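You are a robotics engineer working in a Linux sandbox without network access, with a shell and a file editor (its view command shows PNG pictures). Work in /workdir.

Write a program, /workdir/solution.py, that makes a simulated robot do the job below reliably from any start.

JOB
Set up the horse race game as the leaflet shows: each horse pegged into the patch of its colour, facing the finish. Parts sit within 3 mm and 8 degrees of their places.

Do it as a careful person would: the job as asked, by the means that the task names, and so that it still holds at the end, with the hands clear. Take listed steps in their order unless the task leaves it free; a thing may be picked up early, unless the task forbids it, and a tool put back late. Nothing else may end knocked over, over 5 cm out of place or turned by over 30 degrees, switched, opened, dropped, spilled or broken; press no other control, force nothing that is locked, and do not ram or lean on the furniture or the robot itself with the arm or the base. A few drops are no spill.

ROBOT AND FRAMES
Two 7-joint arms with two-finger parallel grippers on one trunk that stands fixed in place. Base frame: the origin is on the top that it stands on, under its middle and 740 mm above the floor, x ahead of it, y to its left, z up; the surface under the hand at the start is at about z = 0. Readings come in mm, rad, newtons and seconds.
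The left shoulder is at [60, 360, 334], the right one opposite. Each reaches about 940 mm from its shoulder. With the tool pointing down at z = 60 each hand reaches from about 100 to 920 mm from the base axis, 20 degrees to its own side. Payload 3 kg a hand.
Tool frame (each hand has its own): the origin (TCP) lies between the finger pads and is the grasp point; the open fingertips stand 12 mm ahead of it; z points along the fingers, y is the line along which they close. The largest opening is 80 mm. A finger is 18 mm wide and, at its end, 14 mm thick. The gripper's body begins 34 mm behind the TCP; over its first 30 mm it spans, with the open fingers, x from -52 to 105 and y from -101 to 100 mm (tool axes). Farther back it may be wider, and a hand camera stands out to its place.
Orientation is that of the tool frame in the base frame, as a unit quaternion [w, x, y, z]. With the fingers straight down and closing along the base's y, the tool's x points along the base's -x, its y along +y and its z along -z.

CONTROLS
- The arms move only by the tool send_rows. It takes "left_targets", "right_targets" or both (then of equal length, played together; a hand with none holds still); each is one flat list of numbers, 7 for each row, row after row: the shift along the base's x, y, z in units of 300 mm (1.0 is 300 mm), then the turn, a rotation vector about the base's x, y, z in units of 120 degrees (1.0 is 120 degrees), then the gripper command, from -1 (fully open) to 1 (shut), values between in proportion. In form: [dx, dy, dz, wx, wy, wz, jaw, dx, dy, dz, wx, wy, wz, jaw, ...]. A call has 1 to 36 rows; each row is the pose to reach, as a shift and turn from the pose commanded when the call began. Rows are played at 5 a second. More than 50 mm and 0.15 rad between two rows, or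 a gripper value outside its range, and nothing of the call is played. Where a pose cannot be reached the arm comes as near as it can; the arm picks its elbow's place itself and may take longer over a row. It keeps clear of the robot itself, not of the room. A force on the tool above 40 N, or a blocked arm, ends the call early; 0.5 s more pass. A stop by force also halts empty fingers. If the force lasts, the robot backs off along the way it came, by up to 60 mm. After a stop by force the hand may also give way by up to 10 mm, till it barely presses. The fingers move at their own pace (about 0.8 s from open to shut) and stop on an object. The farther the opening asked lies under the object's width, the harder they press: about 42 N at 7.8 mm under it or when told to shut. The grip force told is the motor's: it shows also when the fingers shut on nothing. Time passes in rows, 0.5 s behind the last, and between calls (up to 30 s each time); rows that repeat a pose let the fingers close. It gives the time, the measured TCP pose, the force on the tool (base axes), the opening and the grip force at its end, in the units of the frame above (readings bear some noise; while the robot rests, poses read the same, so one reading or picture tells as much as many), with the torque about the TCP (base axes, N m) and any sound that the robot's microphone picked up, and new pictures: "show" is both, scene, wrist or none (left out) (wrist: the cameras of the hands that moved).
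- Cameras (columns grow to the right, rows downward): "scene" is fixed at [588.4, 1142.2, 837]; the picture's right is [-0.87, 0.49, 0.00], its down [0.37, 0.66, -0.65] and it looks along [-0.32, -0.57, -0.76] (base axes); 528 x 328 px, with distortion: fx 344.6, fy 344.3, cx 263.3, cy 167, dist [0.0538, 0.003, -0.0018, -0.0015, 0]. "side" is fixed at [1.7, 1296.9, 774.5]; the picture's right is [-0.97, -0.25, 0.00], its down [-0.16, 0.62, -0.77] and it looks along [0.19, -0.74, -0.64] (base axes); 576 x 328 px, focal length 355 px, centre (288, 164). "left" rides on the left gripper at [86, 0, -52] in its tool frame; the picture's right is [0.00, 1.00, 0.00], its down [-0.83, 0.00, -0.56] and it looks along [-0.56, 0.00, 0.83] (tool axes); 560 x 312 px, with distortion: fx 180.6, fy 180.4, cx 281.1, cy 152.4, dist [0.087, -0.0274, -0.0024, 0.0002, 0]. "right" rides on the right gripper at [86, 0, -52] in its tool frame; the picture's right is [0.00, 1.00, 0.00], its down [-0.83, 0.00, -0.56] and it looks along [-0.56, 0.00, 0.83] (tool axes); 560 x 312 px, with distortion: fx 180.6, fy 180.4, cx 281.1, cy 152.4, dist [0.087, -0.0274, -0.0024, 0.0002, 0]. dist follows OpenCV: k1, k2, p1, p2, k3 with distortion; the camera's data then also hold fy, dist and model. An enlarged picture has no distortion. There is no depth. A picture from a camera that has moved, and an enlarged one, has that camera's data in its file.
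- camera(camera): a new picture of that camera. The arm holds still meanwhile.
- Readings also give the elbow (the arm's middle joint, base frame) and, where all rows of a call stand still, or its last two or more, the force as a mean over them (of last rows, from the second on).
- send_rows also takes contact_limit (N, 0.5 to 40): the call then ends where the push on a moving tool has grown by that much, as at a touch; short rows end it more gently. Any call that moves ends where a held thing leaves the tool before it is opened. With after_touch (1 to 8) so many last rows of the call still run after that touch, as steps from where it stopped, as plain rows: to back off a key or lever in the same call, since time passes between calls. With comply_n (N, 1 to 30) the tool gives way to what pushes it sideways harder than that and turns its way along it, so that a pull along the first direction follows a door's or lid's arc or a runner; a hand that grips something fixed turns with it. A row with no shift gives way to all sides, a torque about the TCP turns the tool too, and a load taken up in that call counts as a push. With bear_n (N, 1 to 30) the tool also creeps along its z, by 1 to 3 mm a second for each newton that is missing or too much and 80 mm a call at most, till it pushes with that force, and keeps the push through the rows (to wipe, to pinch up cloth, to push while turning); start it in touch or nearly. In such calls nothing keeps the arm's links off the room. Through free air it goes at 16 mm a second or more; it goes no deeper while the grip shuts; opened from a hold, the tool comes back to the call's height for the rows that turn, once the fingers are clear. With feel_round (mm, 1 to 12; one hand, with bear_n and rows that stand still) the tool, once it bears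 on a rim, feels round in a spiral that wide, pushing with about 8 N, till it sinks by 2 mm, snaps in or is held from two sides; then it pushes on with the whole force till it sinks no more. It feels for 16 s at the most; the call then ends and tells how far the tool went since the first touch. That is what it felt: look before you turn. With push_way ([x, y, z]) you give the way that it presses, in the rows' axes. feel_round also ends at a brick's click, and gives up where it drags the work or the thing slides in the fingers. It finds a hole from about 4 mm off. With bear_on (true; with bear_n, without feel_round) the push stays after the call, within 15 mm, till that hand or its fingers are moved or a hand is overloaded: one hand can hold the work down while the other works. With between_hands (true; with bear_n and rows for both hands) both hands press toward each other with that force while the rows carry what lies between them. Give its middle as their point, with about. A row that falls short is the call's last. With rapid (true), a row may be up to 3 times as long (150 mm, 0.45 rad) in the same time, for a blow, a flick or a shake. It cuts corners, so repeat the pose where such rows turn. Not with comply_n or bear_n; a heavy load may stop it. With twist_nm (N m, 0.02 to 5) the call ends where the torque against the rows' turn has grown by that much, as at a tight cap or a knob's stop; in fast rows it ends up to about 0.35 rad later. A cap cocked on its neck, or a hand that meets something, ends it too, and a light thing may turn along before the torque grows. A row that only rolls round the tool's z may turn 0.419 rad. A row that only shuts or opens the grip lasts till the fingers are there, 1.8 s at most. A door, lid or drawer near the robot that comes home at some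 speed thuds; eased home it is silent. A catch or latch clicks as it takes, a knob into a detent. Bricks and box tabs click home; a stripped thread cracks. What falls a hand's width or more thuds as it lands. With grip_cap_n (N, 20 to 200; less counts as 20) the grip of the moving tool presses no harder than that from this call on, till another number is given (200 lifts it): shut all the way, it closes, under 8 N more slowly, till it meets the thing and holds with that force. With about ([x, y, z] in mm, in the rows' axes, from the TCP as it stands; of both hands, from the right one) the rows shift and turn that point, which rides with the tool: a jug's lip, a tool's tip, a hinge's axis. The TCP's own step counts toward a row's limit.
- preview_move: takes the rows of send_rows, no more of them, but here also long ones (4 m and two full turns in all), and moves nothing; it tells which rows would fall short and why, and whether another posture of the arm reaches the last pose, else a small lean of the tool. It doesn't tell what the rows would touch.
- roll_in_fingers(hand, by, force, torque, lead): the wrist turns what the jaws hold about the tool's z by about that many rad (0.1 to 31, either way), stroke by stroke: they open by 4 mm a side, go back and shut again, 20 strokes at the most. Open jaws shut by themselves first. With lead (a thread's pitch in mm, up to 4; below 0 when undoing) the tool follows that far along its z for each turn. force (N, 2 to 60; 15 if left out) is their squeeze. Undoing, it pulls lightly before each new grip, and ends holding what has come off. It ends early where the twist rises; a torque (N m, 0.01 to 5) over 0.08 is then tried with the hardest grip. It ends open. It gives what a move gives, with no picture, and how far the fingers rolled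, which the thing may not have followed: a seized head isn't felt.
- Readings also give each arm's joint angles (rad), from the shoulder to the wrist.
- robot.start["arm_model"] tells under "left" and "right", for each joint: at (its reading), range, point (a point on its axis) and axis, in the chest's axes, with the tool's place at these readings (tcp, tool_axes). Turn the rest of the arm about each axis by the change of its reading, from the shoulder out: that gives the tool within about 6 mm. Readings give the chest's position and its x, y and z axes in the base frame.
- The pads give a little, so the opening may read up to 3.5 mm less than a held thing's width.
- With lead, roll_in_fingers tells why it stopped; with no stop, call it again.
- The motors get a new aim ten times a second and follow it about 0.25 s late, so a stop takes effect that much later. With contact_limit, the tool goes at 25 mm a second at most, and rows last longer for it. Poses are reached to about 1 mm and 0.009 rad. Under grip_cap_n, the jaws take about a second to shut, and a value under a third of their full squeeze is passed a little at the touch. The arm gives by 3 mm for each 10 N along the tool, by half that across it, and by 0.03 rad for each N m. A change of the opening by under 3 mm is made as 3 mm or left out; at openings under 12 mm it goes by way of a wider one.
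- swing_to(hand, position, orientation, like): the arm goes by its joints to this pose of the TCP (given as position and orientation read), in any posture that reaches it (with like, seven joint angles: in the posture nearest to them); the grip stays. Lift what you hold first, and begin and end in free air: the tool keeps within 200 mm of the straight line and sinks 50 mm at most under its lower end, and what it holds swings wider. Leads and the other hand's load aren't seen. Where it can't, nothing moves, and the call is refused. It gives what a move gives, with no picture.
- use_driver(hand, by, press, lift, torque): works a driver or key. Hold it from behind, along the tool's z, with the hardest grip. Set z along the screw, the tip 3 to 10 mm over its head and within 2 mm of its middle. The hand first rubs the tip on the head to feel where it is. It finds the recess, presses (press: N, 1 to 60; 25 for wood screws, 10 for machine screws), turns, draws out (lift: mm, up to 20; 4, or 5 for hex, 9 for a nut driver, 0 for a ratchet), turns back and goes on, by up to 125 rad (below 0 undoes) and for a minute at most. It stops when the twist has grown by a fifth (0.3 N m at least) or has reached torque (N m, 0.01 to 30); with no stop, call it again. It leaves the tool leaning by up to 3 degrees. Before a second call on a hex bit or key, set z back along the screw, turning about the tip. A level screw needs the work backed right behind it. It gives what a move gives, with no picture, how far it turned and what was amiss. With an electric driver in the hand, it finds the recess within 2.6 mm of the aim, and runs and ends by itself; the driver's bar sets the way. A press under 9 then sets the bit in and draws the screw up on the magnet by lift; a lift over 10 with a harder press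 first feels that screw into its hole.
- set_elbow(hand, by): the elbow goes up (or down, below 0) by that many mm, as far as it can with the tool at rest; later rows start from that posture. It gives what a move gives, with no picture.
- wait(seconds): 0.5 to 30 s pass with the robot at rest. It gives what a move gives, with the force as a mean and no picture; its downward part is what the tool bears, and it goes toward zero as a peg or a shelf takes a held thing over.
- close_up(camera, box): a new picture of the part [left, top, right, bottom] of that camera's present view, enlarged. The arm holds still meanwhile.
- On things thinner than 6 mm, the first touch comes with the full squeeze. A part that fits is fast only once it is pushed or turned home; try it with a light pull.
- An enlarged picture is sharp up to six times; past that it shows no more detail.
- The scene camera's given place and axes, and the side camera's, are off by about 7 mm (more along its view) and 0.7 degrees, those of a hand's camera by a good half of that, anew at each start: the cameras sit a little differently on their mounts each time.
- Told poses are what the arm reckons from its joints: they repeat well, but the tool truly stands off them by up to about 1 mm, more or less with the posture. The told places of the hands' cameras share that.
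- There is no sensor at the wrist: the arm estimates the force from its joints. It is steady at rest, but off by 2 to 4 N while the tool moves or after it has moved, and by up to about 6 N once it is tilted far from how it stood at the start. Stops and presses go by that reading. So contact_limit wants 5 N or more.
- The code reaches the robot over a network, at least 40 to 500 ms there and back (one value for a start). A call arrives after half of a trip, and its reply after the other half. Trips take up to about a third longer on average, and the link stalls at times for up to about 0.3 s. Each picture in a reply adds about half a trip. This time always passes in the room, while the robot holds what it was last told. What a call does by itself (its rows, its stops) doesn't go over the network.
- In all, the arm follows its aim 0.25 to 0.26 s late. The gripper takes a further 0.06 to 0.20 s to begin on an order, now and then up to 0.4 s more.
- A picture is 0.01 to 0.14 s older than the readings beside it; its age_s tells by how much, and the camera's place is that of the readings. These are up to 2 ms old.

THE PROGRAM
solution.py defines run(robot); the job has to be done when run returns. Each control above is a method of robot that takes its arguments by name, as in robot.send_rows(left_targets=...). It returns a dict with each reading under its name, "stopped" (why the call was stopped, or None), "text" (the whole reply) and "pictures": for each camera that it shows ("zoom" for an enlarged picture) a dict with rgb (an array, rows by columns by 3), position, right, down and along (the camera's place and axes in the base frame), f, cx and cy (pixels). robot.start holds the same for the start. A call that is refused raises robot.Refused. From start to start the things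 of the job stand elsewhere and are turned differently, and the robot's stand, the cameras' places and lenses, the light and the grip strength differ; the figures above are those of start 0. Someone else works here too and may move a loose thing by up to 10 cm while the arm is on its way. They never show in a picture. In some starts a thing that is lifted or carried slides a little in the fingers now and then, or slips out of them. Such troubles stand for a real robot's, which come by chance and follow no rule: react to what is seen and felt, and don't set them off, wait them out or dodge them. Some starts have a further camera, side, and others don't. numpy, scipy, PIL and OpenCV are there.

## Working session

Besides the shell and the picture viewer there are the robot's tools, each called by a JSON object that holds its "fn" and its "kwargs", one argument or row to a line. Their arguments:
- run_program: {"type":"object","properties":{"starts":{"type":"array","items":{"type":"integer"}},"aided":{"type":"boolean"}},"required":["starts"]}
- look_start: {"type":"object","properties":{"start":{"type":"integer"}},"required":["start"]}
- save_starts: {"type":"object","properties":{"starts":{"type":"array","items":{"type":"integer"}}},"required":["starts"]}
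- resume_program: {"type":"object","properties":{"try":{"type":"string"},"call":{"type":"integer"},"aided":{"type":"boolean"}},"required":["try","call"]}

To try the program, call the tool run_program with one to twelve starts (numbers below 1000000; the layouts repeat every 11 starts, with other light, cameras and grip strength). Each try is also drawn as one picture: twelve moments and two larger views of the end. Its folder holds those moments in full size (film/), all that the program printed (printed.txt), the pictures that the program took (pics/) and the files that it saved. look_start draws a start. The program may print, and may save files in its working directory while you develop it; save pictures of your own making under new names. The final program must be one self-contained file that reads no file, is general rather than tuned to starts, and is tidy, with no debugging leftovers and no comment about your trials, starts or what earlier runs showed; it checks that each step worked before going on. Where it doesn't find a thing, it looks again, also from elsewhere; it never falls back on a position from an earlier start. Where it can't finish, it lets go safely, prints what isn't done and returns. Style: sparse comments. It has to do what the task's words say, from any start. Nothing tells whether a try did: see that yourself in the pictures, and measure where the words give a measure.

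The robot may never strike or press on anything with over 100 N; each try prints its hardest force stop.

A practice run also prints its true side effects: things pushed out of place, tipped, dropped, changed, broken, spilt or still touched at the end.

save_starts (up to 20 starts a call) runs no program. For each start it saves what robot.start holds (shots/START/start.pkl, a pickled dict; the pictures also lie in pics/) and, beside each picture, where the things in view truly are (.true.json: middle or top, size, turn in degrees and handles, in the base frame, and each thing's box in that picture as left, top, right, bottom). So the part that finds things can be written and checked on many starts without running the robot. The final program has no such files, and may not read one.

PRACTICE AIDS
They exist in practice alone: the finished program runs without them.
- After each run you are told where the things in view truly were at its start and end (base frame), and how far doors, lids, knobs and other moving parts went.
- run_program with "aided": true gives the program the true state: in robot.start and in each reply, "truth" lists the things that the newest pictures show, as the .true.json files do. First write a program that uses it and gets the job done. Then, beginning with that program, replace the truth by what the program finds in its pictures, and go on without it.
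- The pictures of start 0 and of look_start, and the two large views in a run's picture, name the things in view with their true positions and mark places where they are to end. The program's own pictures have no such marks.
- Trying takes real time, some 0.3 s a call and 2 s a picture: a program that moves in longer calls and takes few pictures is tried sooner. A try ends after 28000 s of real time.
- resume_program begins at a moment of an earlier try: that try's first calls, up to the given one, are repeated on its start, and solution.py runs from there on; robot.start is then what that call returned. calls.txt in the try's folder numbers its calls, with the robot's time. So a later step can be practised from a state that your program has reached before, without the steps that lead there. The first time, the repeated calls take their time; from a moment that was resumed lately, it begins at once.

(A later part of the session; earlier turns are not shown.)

```bash
cd /workdir; cat src/a_geometry.py src/b_shapes.py src/b2_models.py
```

```text
"""Sets up the horse race game: horses, fences, cup, posts and beam, in the leaflet's order."""
import functools
import heapq
import itertools
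from collections import namedtuple

import cv2
import numpy as np
from scipy.optimize import least_squares
from scipy.spatial.transform import Rotation

# ---------------------------------------------------------------- geometry (mm, 4x4 poses)

EYE = np.eye(4)


def unit(v):
    v = np.asarray(v, float)
    return v / np.maximum(np.linalg.norm(v, axis=-1, keepdims=True), 1e-9)


def pose(R=np.eye(3), p=(0, 0, 0)):
    T = np.eye(4)
    T[:3, :3], T[:3, 3] = R, p
    return T


def shift(x=0.0, y=0.0, z=0.0):
    return pose(p=(x, y, z))


def turn(axis, degrees):
    return pose(Rotation.from_euler(axis, degrees, degrees=True).as_matrix())


def twist(v):
    return pose(Rotation.from_rotvec(v[3:]).as_matrix(), v[:3])


def untwist(T):
    return np.r_[T[:3, 3], Rotation.from_matrix(T[:3, :3]).as_rotvec()]


def inv(T):
    return np.linalg.inv(T)


def apply(T, X):
    return X @ np.swapaxes(T[..., :3, :3], -1, -2) + (T[..., None, :3, 3] if T.ndim > 2 else T[:3, 3])


def frame(y, z, p):
    return pose(np.column_stack([np.cross(y, z), y, z]), p)


def heading(v):
    return np.degrees(np.arctan2(v[1], v[0]))


def levelled(T, z):
    return shift(*T[:2, 3], z) @ turn("z", heading(T[:3, 0]))


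def angle(a, b):
    return np.degrees(np.arccos(np.clip(unit(a) @ unit(b), -1, 1)))


def lattice(*axes):
    return np.stack(np.meshgrid(*axes, indexing="ij"), -1).reshape(-1, len(axes)).astype(float)


def span(lo, hi, step):
    return np.linspace(lo, hi, max(2, int(np.ceil((hi - lo) / step)) + 1))


def dot(a, b):
    return (a * b).sum(-1)


class Box:
    def __init__(self, lo, hi, T=EYE):
        lo, hi = np.array(lo, float), np.array(hi, float)
        self.T, self.half = T @ shift(*(lo + hi) / 2), (hi - lo) / 2
        self.centre, self.extent = self.T[:3, 3], np.abs(self.T[:3, :3]) @ self.half

    def at(self, T):
        return Box(-self.half, self.half, T @ self.T)

    def grown(self, margin):
        return Box(-self.half - margin, self.half + margin, self.T)

    def local(self, X):
        return (X - self.centre) @ self.T[:3, :3]

    def distance(self, X):
        d = np.abs(self.local(X)) - self.half
        return np.linalg.norm(np.maximum(d, 0), axis=-1) + np.minimum(d.max(-1), 0)

    def hides(self, X, eye):
        start = self.local(eye)
        ray = self.local(X) - start + 1e-9
        a, b = (-self.half - start) / ray, (self.half - start) / ray
        enter, leave = np.minimum(a, b).max(-1), np.maximum(a, b).min(-1)
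        return (enter < leave) & (enter < 0.995) & (enter > 0)

    def skin(self, step):
        X = lattice(*(span(-h, h, step) for h in self.half))
        return apply(self.T, X[(np.abs(X) > self.half - 1e-6).any(1)])


class Ball:
    def __init__(self, centre, radius):
        self.centre, self.extent = np.array(centre, float), radius

    def grown(self, margin):
        return Ball(self.centre, self.extent + margin)

    def distance(self, X):
        return np.linalg.norm(X - self.centre, axis=-1) - self.extent

    def hides(self, X, eye):
        ray = X - eye
        nearest = np.clip(ray @ (self.centre - eye) / dot(ray, ray), 0, 1)
        return self.distance(eye + ray * nearest[..., None]) < 0


def clearance(solids, X, cap=25.0):
    """Distance of points from the nearest solid, up to cap."""
    flat = X.reshape(-1, 3)
    gap = np.full(len(flat), float(cap))
    lo, hi = flat.min(0, initial=np.inf) - cap, flat.max(0, initial=-np.inf) + cap
    for solid in solids:
        if (solid.centre - solid.extent < hi).all() and (solid.centre + solid.extent > lo).all():
            near = (np.abs(flat - solid.centre) < solid.extent + cap).all(1)
            gap[near] = np.minimum(gap[near], solid.distance(flat[near]))
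    return gap.reshape(X.shape[:-1])


def hidden(solids, X, eye):
    out = np.zeros(X.shape[:-1], bool)
    for solid in solids:
        ray = solid.centre - eye
        radius = np.linalg.norm(solid.extent)
        near = Ball(solid.centre, radius).hides(X, eye) if ray @ ray > radius ** 2 else ~out
        if near.any():
            out[near] |= solid.hides(X[near], eye)
    return out


# ---------------------------------------------------------------- shapes

# Edge rows: centre, tangent, the two face normals, rounding radius, role, polarity.
CREASE, SMOOTH, PAINT = range(3)
Piece = namedtuple("Piece", "edges skin colour contains")
X_AXIS, Y_AXIS, Z_AXIS = np.eye(3)
ROUND = 24


def edge_rows(centres, tangent, first, second, radius=0.0, role=CREASE, polarity=0):
    columns = [np.broadcast_to(v, centres.shape) for v in (centres, tangent, first, second)]
    return np.hstack(columns + [np.broadcast_to(v, len(centres))[:, None] for v in (radius, role, polarity)])


def between(a, b, step):
    count = max(1, round(np.linalg.norm(b - a) / step))
    return a + (b - a) * (np.arange(count)[:, None] + .5) / count


def prism(outline, half, colour, rounding=0.0, step=1.6, y=0.0):
    """An anticlockwise outline in x and z, drawn out along y."""
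    outline = np.array(outline, float)
    corners = np.c_[outline[:, 0], np.full(len(outline), y), outline[:, 1]]
    sides = unit(np.roll(corners, -1, 0) - corners)
    normals = np.cross(Y_AXIS, sides)
    edges, skin = [], []
    for a, b, side, normal, before in zip(corners, np.roll(corners, -1, 0), sides, normals, np.roll(normals, 1, 0)):
        rim = between(a, b, step)
        for face in (Y_AXIS, -Y_AXIS):
            edges.append(edge_rows(rim + face * (half - rounding) - normal * rounding, side, normal, face, rounding))
        if before @ side < 0:
            across = between(a - half * Y_AXIS, a + half * Y_AXIS, step) - (normal + before) * rounding
            edges.append(edge_rows(across, Y_AXIS, normal, before, rounding, CREASE if normal @ before < .85 else SMOOTH))
        wall = (rim[:, None] + between(-half * Y_AXIS, half * Y_AXIS, step)).reshape(-1, 3)
        skin.append(np.hstack([wall, np.broadcast_to(normal, wall.shape)]))

    def contains(X):
        inside = np.zeros(X.shape[:-1], bool)
        for (x0, z0), (x1, z1) in zip(outline, np.roll(outline, -1, 0)):
            if z0 != z1:
                inside ^= ((z0 > X[..., 2]) != (z1 > X[..., 2])) & (X[..., 0] < x0 + (X[..., 2] - z0) * (x1 - x0) / (z1 - z0))
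        return inside & (np.abs(X[..., 1] - y) < half)

    lo, hi = corners.min(0), corners.max(0)
    sheet = lattice(np.arange(lo[0] + step / 2, hi[0], step), [y], np.arange(lo[2] + step / 2, hi[2], step))
    sheet = sheet[contains(sheet)]
    skin += [np.hstack([sheet + face * half, np.broadcast_to(face, sheet.shape)]) for face in (Y_AXIS, -Y_AXIS)]
    return Piece(np.vstack(edges), np.vstack(skin), colour, contains)


def slab(x0, x1, z0, z1, half, colour, rounding=0.0, step=1.6):
    return prism([(x0, z0), (x1, z0), (x1, z1), (x0, z1)], half, colour, rounding, step)


def lathe(profile, colour, x=0.0, step=1.6):
    """A profile of radius and height, from the bottom up, turned about z."""
    profile, origin = np.array(profile, float), x * X_AXIS
    slopes = unit(np.diff(profile, axis=0))

    def around(radial, height, angles):
        return np.c_[radial * np.cos(angles), radial * np.sin(angles), np.full(len(angles), height)]

    def circle(radius):
        return np.linspace(0, 2 * np.pi, max(6, round(2 * np.pi * radius / step)), endpoint=False)

    edges, skin, sectors = [], [], np.arange(8) * np.pi / 4
    for i, (a, b, (dr, dz)) in enumerate(zip(profile, profile[1:], slopes)):
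        for r, z in between(a, b, step):
            skin.append(np.hstack([origin + around(r, z, circle(r)), around(dz, -dr, circle(r))]))
            if dz > .4:
                centres = np.tile(origin + (z + r * dr / dz) * Z_AXIS, (8, 1))
                edges.append(edge_rows(centres, around(dr, dz, sectors), around(dz, -dr, sectors - np.pi / 8),
                                       around(dz, -dr, sectors + np.pi / 8), r / dz, SMOOTH))
        er, ez = slopes[i - 1]
        if i and er * dz - ez * dr > 0:
            angles = circle(a[0])
            edges.append(edge_rows(origin + around(*a, angles), around(1, 0, angles + np.pi / 2), around(dz, -dr, angles),
                                   around(ez, -er, angles), 0, CREASE if er * dr + ez * dz < .85 else SMOOTH))
    solid = prism(profile, 1, colour).contains

    def contains(X):
        radius = np.hypot(X[..., 0] - x, X[..., 1]) + 1e-3
        return solid(np.stack([radius, 0 * radius, X[..., 2]], -1))

    return Piece(np.vstack(edges), np.vstack(skin), colour, contains)


def stroke(a, b, normal, polarity=0, step=2.5):
    a, b = np.array(a, float), np.array(b, float)
    return edge_rows(between(a, b, step), unit(b - a), normal, normal, 0, PAINT, polarity)


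def ring(centre, radius, count, upright=False):
    angles = np.linspace(0, 2 * np.pi, count, endpoint=False)
    out = np.c_[np.cos(angles), np.sin(angles), 0 * angles]
    normal = out if upright else Z_AXIS
    return edge_rows(centre + radius * out, np.cross(Z_AXIS, out), normal, normal, 0, PAINT)


class Shape:
    """Edges and coloured skin of a thing in its own frame, which has x along it and z up from its seat.

    Stances are the rolls and pitches at which it can rest, each with the range of headings worth trying.
    Turns is in how many headings it looks alike.
    """

    def __init__(self, pieces, stances, marks=(), paint=None, boxes=None, convex=False, turns=1):
        self.stances, self.is_round = stances, turns == ROUND
        self.symmetries = np.array([turn("z", 360 * k / turns) for k in range(turns)])
        self.edges = np.vstack([p.edges for p in pieces] + list(marks))
        skin = np.vstack([p.skin for p in pieces])
        colours = np.concatenate([np.full(len(p.skin), p.colour, dtype="U8") for p in pieces])
        outer = ~np.any([p.contains(skin[:, :3] + .3 * skin[:, 3:]) for p in pieces], 0)
        self.skin, self.normals, self.colours = skin[outer, :3], skin[outer, 3:], colours[outer]
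        if paint:
            paint(self.skin, self.normals, self.colours)
        self.lo, self.hi = self.skin.min(0), self.skin.max(0)
        self.centre, self.size = (self.lo + self.hi) / 2, np.linalg.norm(self.hi - self.lo)
        self.boxes = boxes or [Box(self.lo, self.hi)]
        self.hull = np.vstack([box.skin(max(9, self.size / 25)) for box in self.boxes])
        self.filled = None
        if not convex:
            axes = [np.arange(lo - .75, hi + 1, .5) for lo, hi in zip(self.lo, self.hi)]
            cells = lattice(*axes).reshape(*map(len, axes), 3)
            self.filled = np.any([p.contains(cells) for p in pieces], 0)

    def corners(self, T=EYE, margin=0):
        return apply(T, lattice(*zip(self.lo - margin, self.hi + margin)))

    def offset(self, first, second):
        """How far the shape's ends lie apart between two poses."""
        ends = self.corners() * [not self.is_round, 0, 1]
        return np.linalg.norm(apply(first @ self.symmetries, ends) - apply(second, ends), axis=-1).max(1).min()

    def shades(self, X, eye):
        """Which points the shape itself hides from the eye."""
        if self.filled is None:
            return np.zeros(len(X), bool)
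        ray = unit(eye - X) + 1e-9
        depth = np.maximum((self.lo - X) / ray, (self.hi - X) / ray).min(1).clip(0)
        steps = X[:, None] + ray[:, None] * (depth[:, None] * np.linspace(0, 1, 28) ** 1.5)[..., None]
        cells = np.clip((steps - self.lo + 1) * 2, 0, np.array(self.filled.shape) - 1).astype(int)
        return self.filled[cells[..., 0], cells[..., 1], cells[..., 2]].any(1)

    def lines(self, eye):
        """Edges turned to the eye: points, tangents, outward normals, whether each is a sure one, and polarity."""
        centre, tangent, first, second = (self.edges[:, i:i + 3] for i in (0, 3, 6, 9))
        radius, role, polarity = self.edges[:, 12:].T
        ray = unit(eye - centre - unit(first + second) * radius[:, None])
        a, b = dot(first, ray), dot(second, ray)
        contour = a * b < 0
        outward = unit(np.where(contour[:, None], first * np.abs(b)[:, None] + second * np.abs(a)[:, None], first + second))
        shown = contour | ((role != SMOOTH) & (np.minimum(a, b) > .12))
        points = centre + outward * radius[:, None]
        return points[shown], tangent[shown], outward[shown], (contour | (role == PAINT))[shown], polarity[shown]


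PATCHES = {"yellow": (-132, 18), "blue": (-68, 54), "red": (-132, 90),
           "black": (-68, -90), "orange": (-132, -54), "purple": (-68, -18)}
BOARD_HEIGHT, BLOCK_HEIGHT, PEG, POST_HEIGHT = 22, 20, 10, 76
HORSE_OUTLINE = [
    (-28.7, 29.8), (-31, 27.9), (-24.9, 24.7), (-18, 25.9), (-17.6, 22.8), (-19.7, 18.9), (-24.3, 17.3),
    (-30.4, 11.9), (-28.6, 9.9), (-23.3, 14), (-18.1, 14.8), (-14.4, 16.5), (-14.8, 14), (-18.4, 11.8), (-21.4, 6),
    (-18.4, 6), (-16.2, 9.7), (-10.6, 12.3), (-7.4, 17.8), (-2, 16.6), (4.9, 16.7), (9.2, 13.4), (12.1, 11),
    (7.3, 7.7), (8.2, 6), (10.4, 6), (16.2, 10.4), (13.2, 15.9), (18.8, 15.4), (28.6, 9.2), (29.8, 11.6),
    (19.7, 19), (14.4, 20.4), (15, 24.1), (18.1, 29.1), (21.1, 29.1), (25.6, 25.3), (29.3, 24.7), (31, 27.2),
    (27.6, 32.2), (24.2, 35.9), (23.4, 40), (21.2, 37.2), (16.2, 37.9), (17.3, 35.9), (11.6, 35.9), (13.1, 34.1),
    (7.5, 32.4), (4.4, 29.1), (-3.2, 27.7), (-10.4, 29.7), (-15.6, 29.1), (-19.2, 31), (-24.3, 31.6), (-29.7, 35.8)]


def peg(x=0.0):
    return lathe([(0, -PEG), (1.5, -PEG), (3, 1.5 - PEG), (3, 0), (0, 0)], "wood", x)


def horse_shape():
    label = [(-6, 17), (6, 17), (6, 27), (-6, 27)]
    marks = [stroke((a[0], 5 * s, a[1]), (b[0], 5 * s, b[1]), s * Y_AXIS, 0, 1.6)
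             for s in (1, -1) for a, b in zip(label, label[1:] + label[:1])]

    def paint(X, normals, colours):
        colours[(np.abs(normals[:, 1]) > .5) & (np.abs(X[:, 0]) < 6.5) & (np.abs(X[:, 2] - 22) < 5.5)] = ""

    boxes = [Box((-31, -5, 9), (31, 5, 36)), Box((12, -5, 36), (26, 5, 40)), Box((-25, -6.5, 0), (25, 6.5, 9)),
             Box((-19, -3, -PEG), (19, 3, 0))]
    pieces = [prism(HORSE_OUTLINE, 5, "own"), slab(-25, 25, 0, 6, 6.5, "wood", .8), peg(-16), peg(16)]
    return Shape(pieces, [(0, 0, 360), (93, 0, 360), (-93, 0, 360), (180, 4.5, 360)], marks, paint, boxes)


def fence_shape():
    posts = [slab(x - 5, x + 5, 0, 30, 5, "own", .8, 2) for x in (-48, 0, 48)]
    rails = [slab(-56, 56, z, z + 7, 4, "own", .8, 2) for z in (8.5, 21.5)]
    boxes = [Box((-56, -5, 8), (56, 5, 30))] + [Box((x - 5, -5, z), (x + 5, 5, 8)) for x, z in ((-48, -PEG), (0, 0), (48, -PEG))]
    return Shape(posts + rails + [peg(-48), peg(48)], [(0, 0, 180), (90, 0, 360), (180, 0, 180)], boxes=boxes, turns=2)


def cup_shape():
    profile = [(0, 0), (11, 0), (11, 4.5), (4, 7), (4, 15), (11, 22), (13, 40), (11.5, 40), (9.7, 23), (0, 19)]
    boxes = [Box((-12, -12, 18), (12, 12, 40)), Box((-10, -10, 0), (10, 10, 6)), Box((-3, -3, -PEG), (3, 3, 18))]
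    return Shape([lathe(profile, "own"), peg()], [(0, 0, 0), (87, 0, 360), (180, 0, 0)], boxes=boxes, turns=ROUND)


def post_shape():
    bands, top = np.linspace(14.6, 70.6, 6), POST_HEIGHT
    shaft = lathe([(0, 0), (9, 0), (9, 4), (7, 6), (7, top), (0, top)], "white")
    tip = lathe([(0, top), (3, top), (3, top + 8.5), (1.5, top + PEG), (0, top + PEG)], "wood")

    def paint(X, normals, colours):
        colours[np.searchsorted(bands, X[:, 2]) % 2 == 1] = "own"

    boxes = [Box((-7, -7, 0), (7, 7, top)), Box((-3, -3, -PEG), (3, 3, top + PEG))]
    marks = [ring(z * Z_AXIS, 7, 24, upright=True) for z in bands]
    return Shape([shaft, tip, peg()], [(0, 0, 0), (91.6, 0, 360)], marks, paint, boxes, turns=ROUND)


def beam_shape():
    def paint(X, normals, colours):
        colours[(np.abs(normals[:, 1]) > .5) & (np.abs(X[:, 0]) < 64)] = ""

    return Shape([slab(-134, 134, 0, 26, 8, "own", 1.2, 2)], [(0, 0, 180), (90, 0, 180)], paint=paint, convex=True, turns=2)


def block_shape(length, width):
    return Shape([slab(-length / 2, length / 2, -BLOCK_HEIGHT, 0, width / 2, "own", 1.5, 4)], [(0, 0, 180)], convex=True, turns=2)


def leaflet_shape():
    """The lowest strip of the sheet with its two pictures; the boxes take in the whole stand."""
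    lean = turn("y", -62)
    outline = apply(lean, np.array([(0, 0, -3), (100, 0, -3), (100, 0, 0), (0, 0, 0.)]))[:, ::2]
    pictures = [[(16, -56), (84, -56), (84, -146), (16, -146)], [(15, 130), (56, 152), (73, 84), (43, 50)]]
    marks = [stroke(*apply(lean, np.c_[[a, b], [0, 0]]), lean[:3, 2])
             for corners in pictures for a, b in zip(corners, corners[1:] + corners[:1])]

    def paint(X, normals, colours):
        sheet = X @ lean[:3, :2]
        for corners in pictures:
            colours[[cv2.pointPolygonTest(np.float32(corners), tuple(point), False) > 0 for point in sheet]] = "own"

    boxes = [Box((0, -210, -24), (300, 210, 0), lean), Box((0, -210, 0), (193, 210, 4)), Box((70, -210, 0), (193, 210, 125))]
    return Shape([prism(outline, 210, "", 0, 4)], [(0, 0, 40)], marks, paint, boxes, convex=True)


def board_shape():
    holes = ([(x, y) for x in range(-148, 77, 32) for y in range(-90, 91, 36)]
             + [(x, y) for x in (-152, -56, -24, 72, 116) for y in (-122, 122)] + [(158, 18)])
    marks = [ring(np.array([x, y, 0]), 3.6, 10) for x, y in holes]
    for y, s in itertools.product(range(-108, 109, 36), (1, -1)):
        marks.append(stroke((-175, y + .8 * s, 0), (102, y + .8 * s, 0), Z_AXIS, s, 6))
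    for (x, y), s in itertools.product(PATCHES.values(), (1, -1)):
        marks.append(stroke((x - 24, y + 14 * s, 0), (x + 24, y + 14 * s, 0), Z_AXIS, 0, 4))
        marks.append(stroke((x + 28 * s, y - 10, 0), (x + 28 * s, y + 10, 0), Z_AXIS))
    marks += [stroke((x, -108, 0), (x, 108, 0), Z_AXIS, 0, 4) for x in (104, 116, 128)]
    marks += [stroke((104, y, 0), (128, y, 0), Z_AXIS, 0, 6) for y in range(-108, 109, 12)]

    def paint(X, normals, colours):
        top = normals[:, 2] > .5
        colours[top] = "green"
        track = top & (X[:, 0] < 128) & (np.abs(X[:, 1]) < 108)
        chequer = np.where(((X[track, 0] - 104) // 12 + X[track, 1] // 12) % 2, "black", "white")
        colours[track] = np.where(X[track, 0] > 104, chequer, "own")
        for colour, centre in PATCHES.items():
            colours[top & (np.abs(X[:, :2] - centre) < (26, 12)).all(1)] = colour

    return Shape([slab(-180, 180, -BOARD_HEIGHT, 0, 136, "", 1.5, 4)], [(0, 0, 360)], marks, paint, convex=True)


BOARD, LEAFLET, BLOCKS = board_shape(), leaflet_shape(), (block_shape(175, 210), block_shape(130, 240))
HORSE, FENCE, CUP, POST, BEAM = horse_shape(), fence_shape(), cup_shape(), post_shape(), beam_shape()
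PEG_REACH = {HORSE: 16, FENCE: 48, CUP: 0, POST: 0, BEAM: 122}

# The leaflet's steps: each part with its pose on the board, whose x points to the finish.
SLOTS = ([(f"{colour} horse", shift(*patch)) for colour, patch in PATCHES.items()]
         + [("fence", shift(x, y)) for y in (122, -122) for x in (-104, 24)] + [("cup", shift(158, 18))]
         + [("post", shift(116, y)) for y in (122, -122)] + [("beam", shift(116, 0, POST_HEIGHT - 1) @ turn("z", 90))])
```

```bash
cd /workdir; cat src/e_motion.py src/f_cell.py
```

```text
# ---------------------------------------------------------------- moving an arm

JOINT_PACE = np.array([1, 1, 1, 1, .7, .7, .5])
TRANSIT_GAP = 14


class Halt(Exception):
    """A step did not work out."""


class Stuck(Halt):
    """There is no step to take."""


class Lost(Stuck):
    """A part is nowhere to be seen."""


class Arm:
    def __init__(self, cell, side):
        self.cell, self.side = cell, side
        self.chain = Chain(cell.robot.start, side)
        self.lens = cell.robot.start["pictures"][side]
        self.cast, self.mount = colour_cast(self.lens["rgb"]), EYE
        self.load = self.hold = self.grasp = None
        self.opening, self.reluctance, self.barred, self.is_gauged = 80.0, 0, [], False
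        self.read(cell.robot.start)
        self.rest = self.q

    @property
    def other(self):
        return next(arm for arm in self.cell.arms if arm is not self)

    @property
    def is_parked(self):
        return self.travel(self.rest) < .2

    def read(self, reply):
        rotation = Rotation.from_quat(np.roll(reply[self.side + "_orientation"], -1))
        self.T = pose(rotation.as_matrix(), reply[self.side + "_position"])
        self.q = np.array(reply[self.side + "_joint angles"], float)
        self.width = reply[self.side + "_grip_width"]
        if self.load:
            self.load.T = self.T @ self.hold

    def take(self, part, hold):
        self.load, self.hold, self.grasp, part.rivals = part, hold, hold, []

    def held(self):
        return Hold(self.hold, self.width + 1, 0)

    def links(self, q=None):
        centres = self.chain.balls(self.chain.frames(self.q if q is None else q))[0]
        return [Ball(centre, radius) for centre, radius in zip(centres, BALLS[:, 4])]

    def hand(self, q=None):
        T = self.T if q is None else self.chain.frames(q)[0, 6]
        return [box.at(T) for box in PALM + fingers(self.width)]

    def body(self):
        return self.links() + self.hand()

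    def berth(self, q=None):
        """The arm and the stand as the other arm has to pass them."""
        return STAND + [ball.grown(10) for ball in self.links(q)] + self.hand(q)

    def outline(self):
        points = hand_points(self.width, fine=False)
        return np.vstack([points, apply(self.hold, self.load.shape.hull)]) if self.load else points

    def gaps(self, q, points, *groups):
        """For each posture its least gap to the arm itself, to what the robot keeps off, and to each group of solids."""
        frames = self.chain.frames(q)
        balls, X, radii = self.chain.balls(frames), apply(frames[:, 6], points), BALLS[:, 4]
        own = [np.linalg.norm(X - balls[:, i, None], axis=-1) - radii[i] for i in range(WRIST - 1)]
        own += [np.linalg.norm(balls[:, WRIST:] - balls[:, i, None], axis=-1) - radii[i] - radii[WRIST:] for i in range(ELBOW)]
        others = [[clearance(solids, X[:, :count]), clearance(solids, balls[:, UPPER_ARM:], 95) - radii[UPPER_ARM:]]
                  for solids, count in [(KEEP_OFF, HAND_COUNT)] + [(solids, None) for solids in groups]]
        return np.column_stack([np.hstack(gaps).min(1) for gaps in [own] + others])

    def room(self, q, points, solids):
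        return self.gaps(q, points, solids).min(1)

    def is_free(self, q):
        """Which postures are well up in free air while the other arm rests."""
        solids = self.cell.solids(self.load) + self.other.berth(self.other.rest) + self.cell.low_air()
        return self.room(q, self.outline(), solids) > TRANSIT_GAP + 6

    def travel(self, q, start=None):
        return np.abs((q - (self.q if start is None else start)) * JOINT_PACE).max(-1)

    def nearest_posture(self, T, like):
        options = self.chain.postures(T[None])[0]
        distance = np.nan_to_num(np.linalg.norm(options - like, axis=1), nan=np.inf)
        return options[distance.argmin()] if distance.min() < 2 else None

    def moved(self, q, up=0, back=0):
        """The posture near q with the tool raised or drawn back, or None."""
        return self.nearest_posture(shift(z=up) @ self.chain.frames(q)[0, 6] @ shift(z=-back), q)

    def folded(self, first, last):
        return np.array([first, -.45, 0, 2.35, 0, 1.24, last])

    def detours(self, goal):
        ends = [self.q, goal, (self.q + goal) / 2]
        raised = [self.moved(q, rise) for q in ends for rise in (45, 110, 200, 320)]
        facing = [heading(self.chain.frames(q)[0, 6, :3, 3] - self.chain.shoulder) for q in ends[:2]]
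        folded = [self.folded(np.radians(a) * self.chain.signs[0], q[6]) for a in facing + [0] for q in ends[:2]]
        eased = [(a + b) / 2 for a, b in zip(ends, (folded[0], folded[3]))]
        return [q for q in raised + folded + eased if q is not None]

    def byways(self, goal):
        """Free postures scattered round both ends of a way and between them."""
        centres = np.repeat([self.q, goal, self.q, goal, (self.q + goal) / 2], 60, 0)
        spread = np.repeat([.12, .12, .35, .35, .5], 60)[:, None] / JOINT_PACE
        q = centres + spread * np.random.default_rng(0).normal(size=centres.shape)
        free = (self.chain.strain(q) < 6) & (self.chain.slack(q).min(1) > .1) & self.is_free(q)
        return [posture for group, keep in zip(np.split(q, 5), np.split(free, 5)) for posture in group[keep][:6]]

    def route(self, goal, between, barred):
        """Those of the postures between through which the goal is reached in free air, or None."""
        groups = [self.cell.solids(self.load), self.other.berth()] + [[layer] for layer in self.cell.low_air()]
        nodes, points = [self.q, goal] + between, self.outline()
        tight = self.gaps(np.array(nodes[:2]), points, *groups) - 1.5
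        if tight[1, :4].min() < 0:
            return None

        def passable(i, j):
            if any(self.travel(nodes[i], a) + self.travel(nodes[j], b) < .1 for a, b in barred):
                return False
            q = np.linspace(nodes[i], nodes[j], int(self.travel(nodes[j], nodes[i]) / .025) + 3)
            need = np.minimum(*(tight[k] + 40 * self.travel(q, nodes[k])[:, None] for k in (0, 1)))
            return (self.gaps(q, points, *groups) >= np.minimum(need, TRANSIT_GAP)).all()

        queue, reached = [(0, 0, (0,))], set()
        while queue:
            _, cost, path = heapq.heappop(queue)
            last = path[-1]
            if last in reached or (last and not passable(path[-2], last)):
                continue
            if last == 1:
                return [nodes[i] for i in path[1:]]
            reached.add(last)
            for i in set(range(len(nodes))) - reached:
                further = cost + .6 + self.travel(nodes[i], nodes[last])
                heapq.heappush(queue, (further + self.travel(nodes[i], goal), further, path + (i,)))
        return None

    def legs(self, start, end):
        """Splits a swing so that the tool keeps near the straight line in each leg."""
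        track = self.chain.frames(np.linspace(start, end, 9))[:, 6, :3, 3]
        bow = np.linalg.norm(track - np.linspace(track[0], track[-1], 9), axis=1).max()
        if bow < 130 and track[:, 2].min() > min(track[0, 2], track[-1, 2]) - 30:
            return [end]
        return self.legs(start, (start + end) / 2) + self.legs((start + end) / 2, end)

    def trace(self, q):
        """Rows along the track that the tool takes in a swing."""
        track = self.chain.frames(np.linspace(self.q, q, 200))[:, 6]
        steps = np.array([untwist(step) for step in inv(track[:-1]) @ track[1:]])
        length = np.cumsum(np.maximum(np.linalg.norm(steps[:, :3], axis=1) / 36, np.linalg.norm(steps[:, 3:], axis=1) / .11))
        marks = np.linspace(0, length[-1], int(length[-1]) + 2)[1:37]
        return self.rows(track[1:][np.searchsorted(length, marks - 1e-9)])

    def swing(self, q):
        """Goes to a posture by the joints, or by rows where the robot won't swing; False if it will do neither."""
        T = self.chain.frames(q)[0, 6]
        try:
            reply = self.cell.call("swing_to", hand=self.side, position=T[:3, 3].tolist(), like=q.tolist(),
                                   orientation=np.roll(Rotation.from_matrix(T[:3, :3]).as_quat(), 1).tolist())
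        except self.cell.robot.Refused:
            rows = self.trace(q)
            if not self.reaches(rows):
                return False
            reply = self.cell.call("send_rows", **rows)
        self.check(reply)
        return True

    def follow(self, path):
        """Swings through postures till the arm has strayed from them; gives a stretch that was refused, if any."""
        for goal in path:
            start = self.q
            for q in self.legs(start, goal):
                if not self.swing(q):
                    return [(start, goal), (self.q, goal)]
                if self.travel(q) > .2:
                    return []
        return []

    def go(self, goal):
        """Brings the arm to a posture, or one with the same tool pose, through free air; False if there is no way."""
        barred, T = [], self.chain.frames(goal)[0, 6]
        for _ in range(7):
            between = self.detours(goal)
            path = self.route(goal, between, barred) or self.route(goal, between + self.byways(goal), barred)
            if not path or len(barred) > 6:
                break
            barred += self.follow(path)
            if np.abs(apply(self.T, PALM_CORNERS) - apply(T, PALM_CORNERS)).max() < 8:
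                return True
        return False

    def rows(self, poses):
        moves = (poses[:, :3, 3] - self.T[:3, 3]) / 300
        spins = Rotation.from_matrix(poses[:, :3, :3] @ self.T[:3, :3].T).as_rotvec() / np.radians(120)
        return {self.side + "_targets": np.c_[moves, spins, np.full(len(poses), 1 - self.opening / 40)].ravel().tolist()}

    def line(self, goals, step):
        poses = [self.T]
        for goal in goals:
            start, change = poses[-1], untwist(inv(poses[-1]) @ goal)
            count = int(max(np.linalg.norm(change[:3]) / step, np.linalg.norm(change[3:]) / .1)) + 1
            poses += [start @ twist(change * k / count) for k in range(1, count + 1)]
        return self.rows(np.array(poses[1:37]))

    def reaches(self, rows):
        return "fall short" not in self.cell.robot.preview_move(**rows)["text"]

    def slide(self, *goals, step=25, **options):
        """Moves the tool in straight lines; True if it was stopped on the way."""
        reply = self.cell.call("send_rows", **self.line(goals, step), **options)
        self.check(reply, may_stop=True)
        return bool(reply["stopped"])

    def feel_down(self):
        """Bears down lightly and feels round for a hole."""
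        rows = self.rows(np.array([self.T] * 2))
        self.check(self.cell.call("send_rows", **rows, bear_n=10, feel_round=3, push_way=[0, 0, -1]), may_stop=True)

    def rise(self, height):
        self.slide(shift(z=min(height, 12)) @ self.T, shift(z=height) @ self.T)

    def grip(self, opening):
        self.opening = float(opening)
        self.cell.call("send_rows", **{self.side + "_targets": [0] * 6 + [1 - self.opening / 40]})

    def check(self, reply, may_stop=False):
        if self.load and self.width < 3:
            part, self.load = self.load, None
            part.known = False
            raise Halt(f"the {part.name} slipped out")
        if reply["stopped"] and not may_stop:
            raise Halt(f"the {self.side} arm was stopped")

    def choose_rest(self):
        """Folded, and turned as far outwards as the room allows."""
        outward = np.sign(self.chain.shoulder[1]) * self.chain.signs[0]
        options = np.array([self.folded(outward * a, -.8) for a in np.radians([-20, 0, 20, 45, 70, 90])])
        free = self.room(options, hand_points(80, fine=False), self.cell.bounds()) > 20
        self.rest = options[np.flatnonzero(free).max(initial=0)]

    def park(self):
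        return self.is_parked or self.go(self.rest)

    def approach(self, q, up=0, back=0):
        """Goes to above or behind a posture, which is barred from then on if there is no way right up to it."""
        goal = self.moved(q, up, back)
        if goal is None or not self.go(goal) or not self.reaches(self.line(self.chain.frames(q)[:, 6], 25)):
            self.barred.append(q)
            raise Halt(f"the {self.side} arm has no way there")

    def free_postures(self, poses, before, things, robot):
        """For each tool pose the easiest posture that is clear there and at the pose before it, and its cost."""
        options, earlier = self.chain.postures(poses), self.chain.postures(before)
        strain, hand = np.maximum(self.chain.strain(options), self.chain.strain(earlier)), hand_points(20, fine=False)
        strain[self.travel(options, earlier) > .7] = np.inf
        for barred in self.barred:
            strain[self.travel(options, barred) < .2] = np.inf
            strain[np.linalg.norm((poses - self.chain.frames(barred)[0, 6])[:, :3, 3], axis=1) < 80] += 2.5
        q, cost = options[:, 0].copy(), np.full(len(poses), np.inf)
        for choice in strain.argsort(1).T[[0, 3, 7, 12]]:
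            rows = np.flatnonzero(strain[np.arange(len(poses)), choice] < np.minimum(cost, 14))
            if len(rows):
                there, above = options[rows, choice[rows]], earlier[rows, choice[rows]]
                gap = np.min([self.room(there, hand[:0], things), self.room(there, hand, robot), self.room(above, hand, things + robot)], 0)
                trial = strain[rows, choice[rows]] + 2 * crowding(gap * .4, 1.6)
                better = rows[trial < cost[rows]]
                q[better], cost[better] = options[better, choice[better]], trial[trial < cost[rows]]
        return q, cost

    def best_postures(self, poses):
        """For each tool pose the easiest posture and its cost."""
        q = self.chain.postures(poses)
        cost = self.chain.strain(q) + .35 * np.nan_to_num(self.travel(q))
        return q[np.arange(len(q)), cost.argmin(1)], cost.min(1)

    def look(self, points, zoom=None):
        """A picture of the hand's camera that takes in these points."""
        d = apply(inv(self.T @ CAMERA @ self.mount), points)
        ray = d[:, :2] / np.maximum(d[:, 2:], 1)
        ray *= 1 + .06 * dot(ray, ray).clip(0, 1.5)[:, None]
        uv = ray * self.lens["f"] + [self.lens["cx"], self.lens["cy"]]
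        view = View(self.cell.photograph(self.side, uv.min(0) - 4, uv.max(0) + 4, zoom), self.cast, self.mount)
        view.blockers = [box.at(view.tool) for box in PALM[:3] + fingers(self.width)] + self.links()[:WRIST] + self.other.body() + STAND
        return view


# ---------------------------------------------------------------- the table and what is on it

NEXT_GAME = 425


class Thing:
    def __init__(self, name, shape, colour):
        self.name, self.shape, self.colour = name, shape, colour
        self.T, self.known, self.is_sure = None, False, True
        self.rivals, self.not_at, self.doubts, self.shoves = [], [], 0, 0
        self.colours = np.where(shape.colours == "own", colour, shape.colours)
        self.shades = sorted(set(self.colours) - {""})
        self.palette = np.where(self.colours == "", -1, np.searchsorted(self.shades, self.colours))

    @property
    def centre(self):
        return apply(self.T, self.shape.centre)

    def solids(self):
        return [] if self.T is None else [box.at(self.T) for box in self.shape.boxes]


class Cell:
    def __init__(self, robot):
        self.robot = robot
        self.arms = [Arm(self, side) for side in ("left", "right")]
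        self.board, self.leaflet = Thing("board", BOARD, "wood"), Thing("leaflet", LEAFLET, "wood")
        self.blocks = [Thing("block", shape, "wood") for shape in BLOCKS]
        self.parts = ([Thing(f"{colour} horse", HORSE, colour) for colour in PATCHES]
                      + [Thing("fence", FENCE, "white") for _ in range(4)] + [Thing("cup", CUP, "gold")]
                      + [Thing("post", POST, "red") for _ in range(2)] + [Thing("beam", BEAM, "red")])
        self.surveyed = False

    def call(self, control, **arguments):
        reply = getattr(self.robot, control)(**arguments)
        if "left_position" in reply:
            for arm in self.arms:
                arm.read(reply)
        return reply

    def bounds(self):
        """Room that the arms keep out of: the walls, the next game, and where nothing has been looked at yet."""
        wall = self.board.T[1, 3] + 1020 if self.board.known else max(510, self.robot.start["left_position"][1] + 140)
        out = [Box((715, -2000, 0), (900, 2000, 1200)), Box((-500, wall, 0), (900, 2000, 1200))]
        if self.board.T is None:
            return out + [Box((-100, -2000, 0), (800, 2000, 280))]
        x, y = self.board.T[:2, 3]
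        out += [Box((440, -2000, 0), (900, y - 620, 285)), Box((160, -2000, 0), (900, y - 620, 130)),
                Box((160, -2000, 0), (900, y - 470, 35))]
        if self.leaflet.T is None:
            out.append(Box((x + 140, y - 300, 0), (900, y + 300, 275)))
        return out if self.surveyed else out + [Box((-100, -2000, 0), (900, 2000, 115))]

    def low_air(self):
        """Layers that a swing leaves as soon as it can: over the whole table, and a thicker one over the next game."""
        layers = [Box((-100, -2000, 0), (900, 2000, 40))]
        return layers if self.board.T is None else layers + [Box((-100, -2000, 0), (900, self.board.T[1, 3] - NEXT_GAME, 150))]

    def floors(self):
        return [solid for thing in [self.board] + self.blocks for solid in thing.solids()]

    def fixtures(self):
        return self.bounds() + self.leaflet.solids()

    def part_solids(self, but=None):
        return [solid for part in self.parts if part is not but for solid in part.solids()]

    def solids(self, but=None):
        return [TABLE] + self.floors() + self.fixtures() + self.part_solids(but)

    def obstructions(self, part):
        return self.floors() + self.leaflet.solids()[:1] + self.part_solids(part)

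    def holder(self, part):
        return next((arm for arm in self.arms if arm.load is part), None)

    def sits_in(self, part, name, slot):
        return part.name == name and part.known and not self.holder(part) and part.shape.offset(part.T, self.board.T @ slot) < 3

    def is_seated(self, part):
        return any(self.sits_in(part, *step) for step in SLOTS)

    def loose(self):
        return [part for part in self.parts if part.known and not self.holder(part) and not self.is_seated(part)]

    def is_filled(self, name, slot):
        return any(self.sits_in(part, name, slot) for part in self.parts)

    def unfilled(self):
        return [(name, slot) for name, slot in SLOTS if not self.is_filled(name, slot)]

    def stands_on(self, part, floor):
        return part.T is not None and not self.holder(part) and floor.solids()[0].distance(part.centre * [1, 1, 0]) < 2

    def move_floor(self, floor, T):
        """Sets the pose of the board or a block, and takes along what stands on it."""
        if floor.T is not None:
            T = max(T @ floor.shape.symmetries, key=lambda option: option[:3, 0] @ floor.T[:3, 0])
            for part in self.parts:
                if self.stands_on(part, floor):
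                    part.T = T @ inv(floor.T) @ part.T
        floor.T, floor.known = T, True

    def photograph(self, camera, lo, hi, zoom=None):
        """The part lo to hi of a camera's view, in one enlargement or, at a given zoom, pieced together from several."""
        full = np.array(self.robot.start["pictures"][camera]["rgb"].shape[1::-1], float)
        lo, hi = np.clip(lo, 0, full - 20), np.clip(hi, 20, full)
        size = full / max(zoom or 1, min(6, (full / (hi - lo)).min()))
        counts = np.ceil((hi - lo - size - 1) / (size - 8)).clip(0).astype(int) + 1
        starts = [np.linspace(a, b - s, n) if n > 1 else [np.clip((a + b - s) / 2, 0, f - s)]
                  for a, b, s, n, f in zip(lo, hi, size, counts, full)]
        tiles = [self.call("close_up", camera=camera, box=[*corner.tolist(), *(corner + size).tolist()])["pictures"]["zoom"]
                 for corner in lattice(*starts)]
        if len(tiles) == 1:
            return tiles[0]
        f = tiles[0]["f"]
        corners = np.array([(np.array([[0, 0], full - 1]) - [t["cx"], t["cy"]]) * f / t["f"] for t in tiles])
        grid = corners.reshape(*counts, 2, 2)
        origin = np.array([grid[0, :, 0, 0].max(), grid[:, 0, 0, 1].max()])
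        extent = np.array([grid[-1, :, 1, 0].min(), grid[:, -1, 1, 1].min()]) - origin
        canvas = np.zeros((int(extent[1]), int(extent[0]), 4), np.float32)
        for tile, corner in zip(tiles, corners[:, 0] - origin):
            layer = np.dstack([tile["rgb"], np.ones(tile["rgb"].shape[:2])]).astype(np.float32)
            layer = cv2.warpAffine(layer, np.c_[np.eye(2) * f / tile["f"], corner], canvas.shape[1::-1])
            shared, filled = (layer[..., 3] > .999) & (canvas[..., 3] > .999), layer[..., 3] > .999
            if shared.sum() > 200:
                layer[..., :3] *= np.median((canvas[shared, :3] + 1) / (layer[shared, :3] + 1), 0)
            canvas[filled] = layer[filled]
        canvas = canvas[..., :3].clip(0, 255).astype(np.uint8)
        return dict(tiles[0], rgb=canvas, cx=-origin[0], cy=-origin[1])
```

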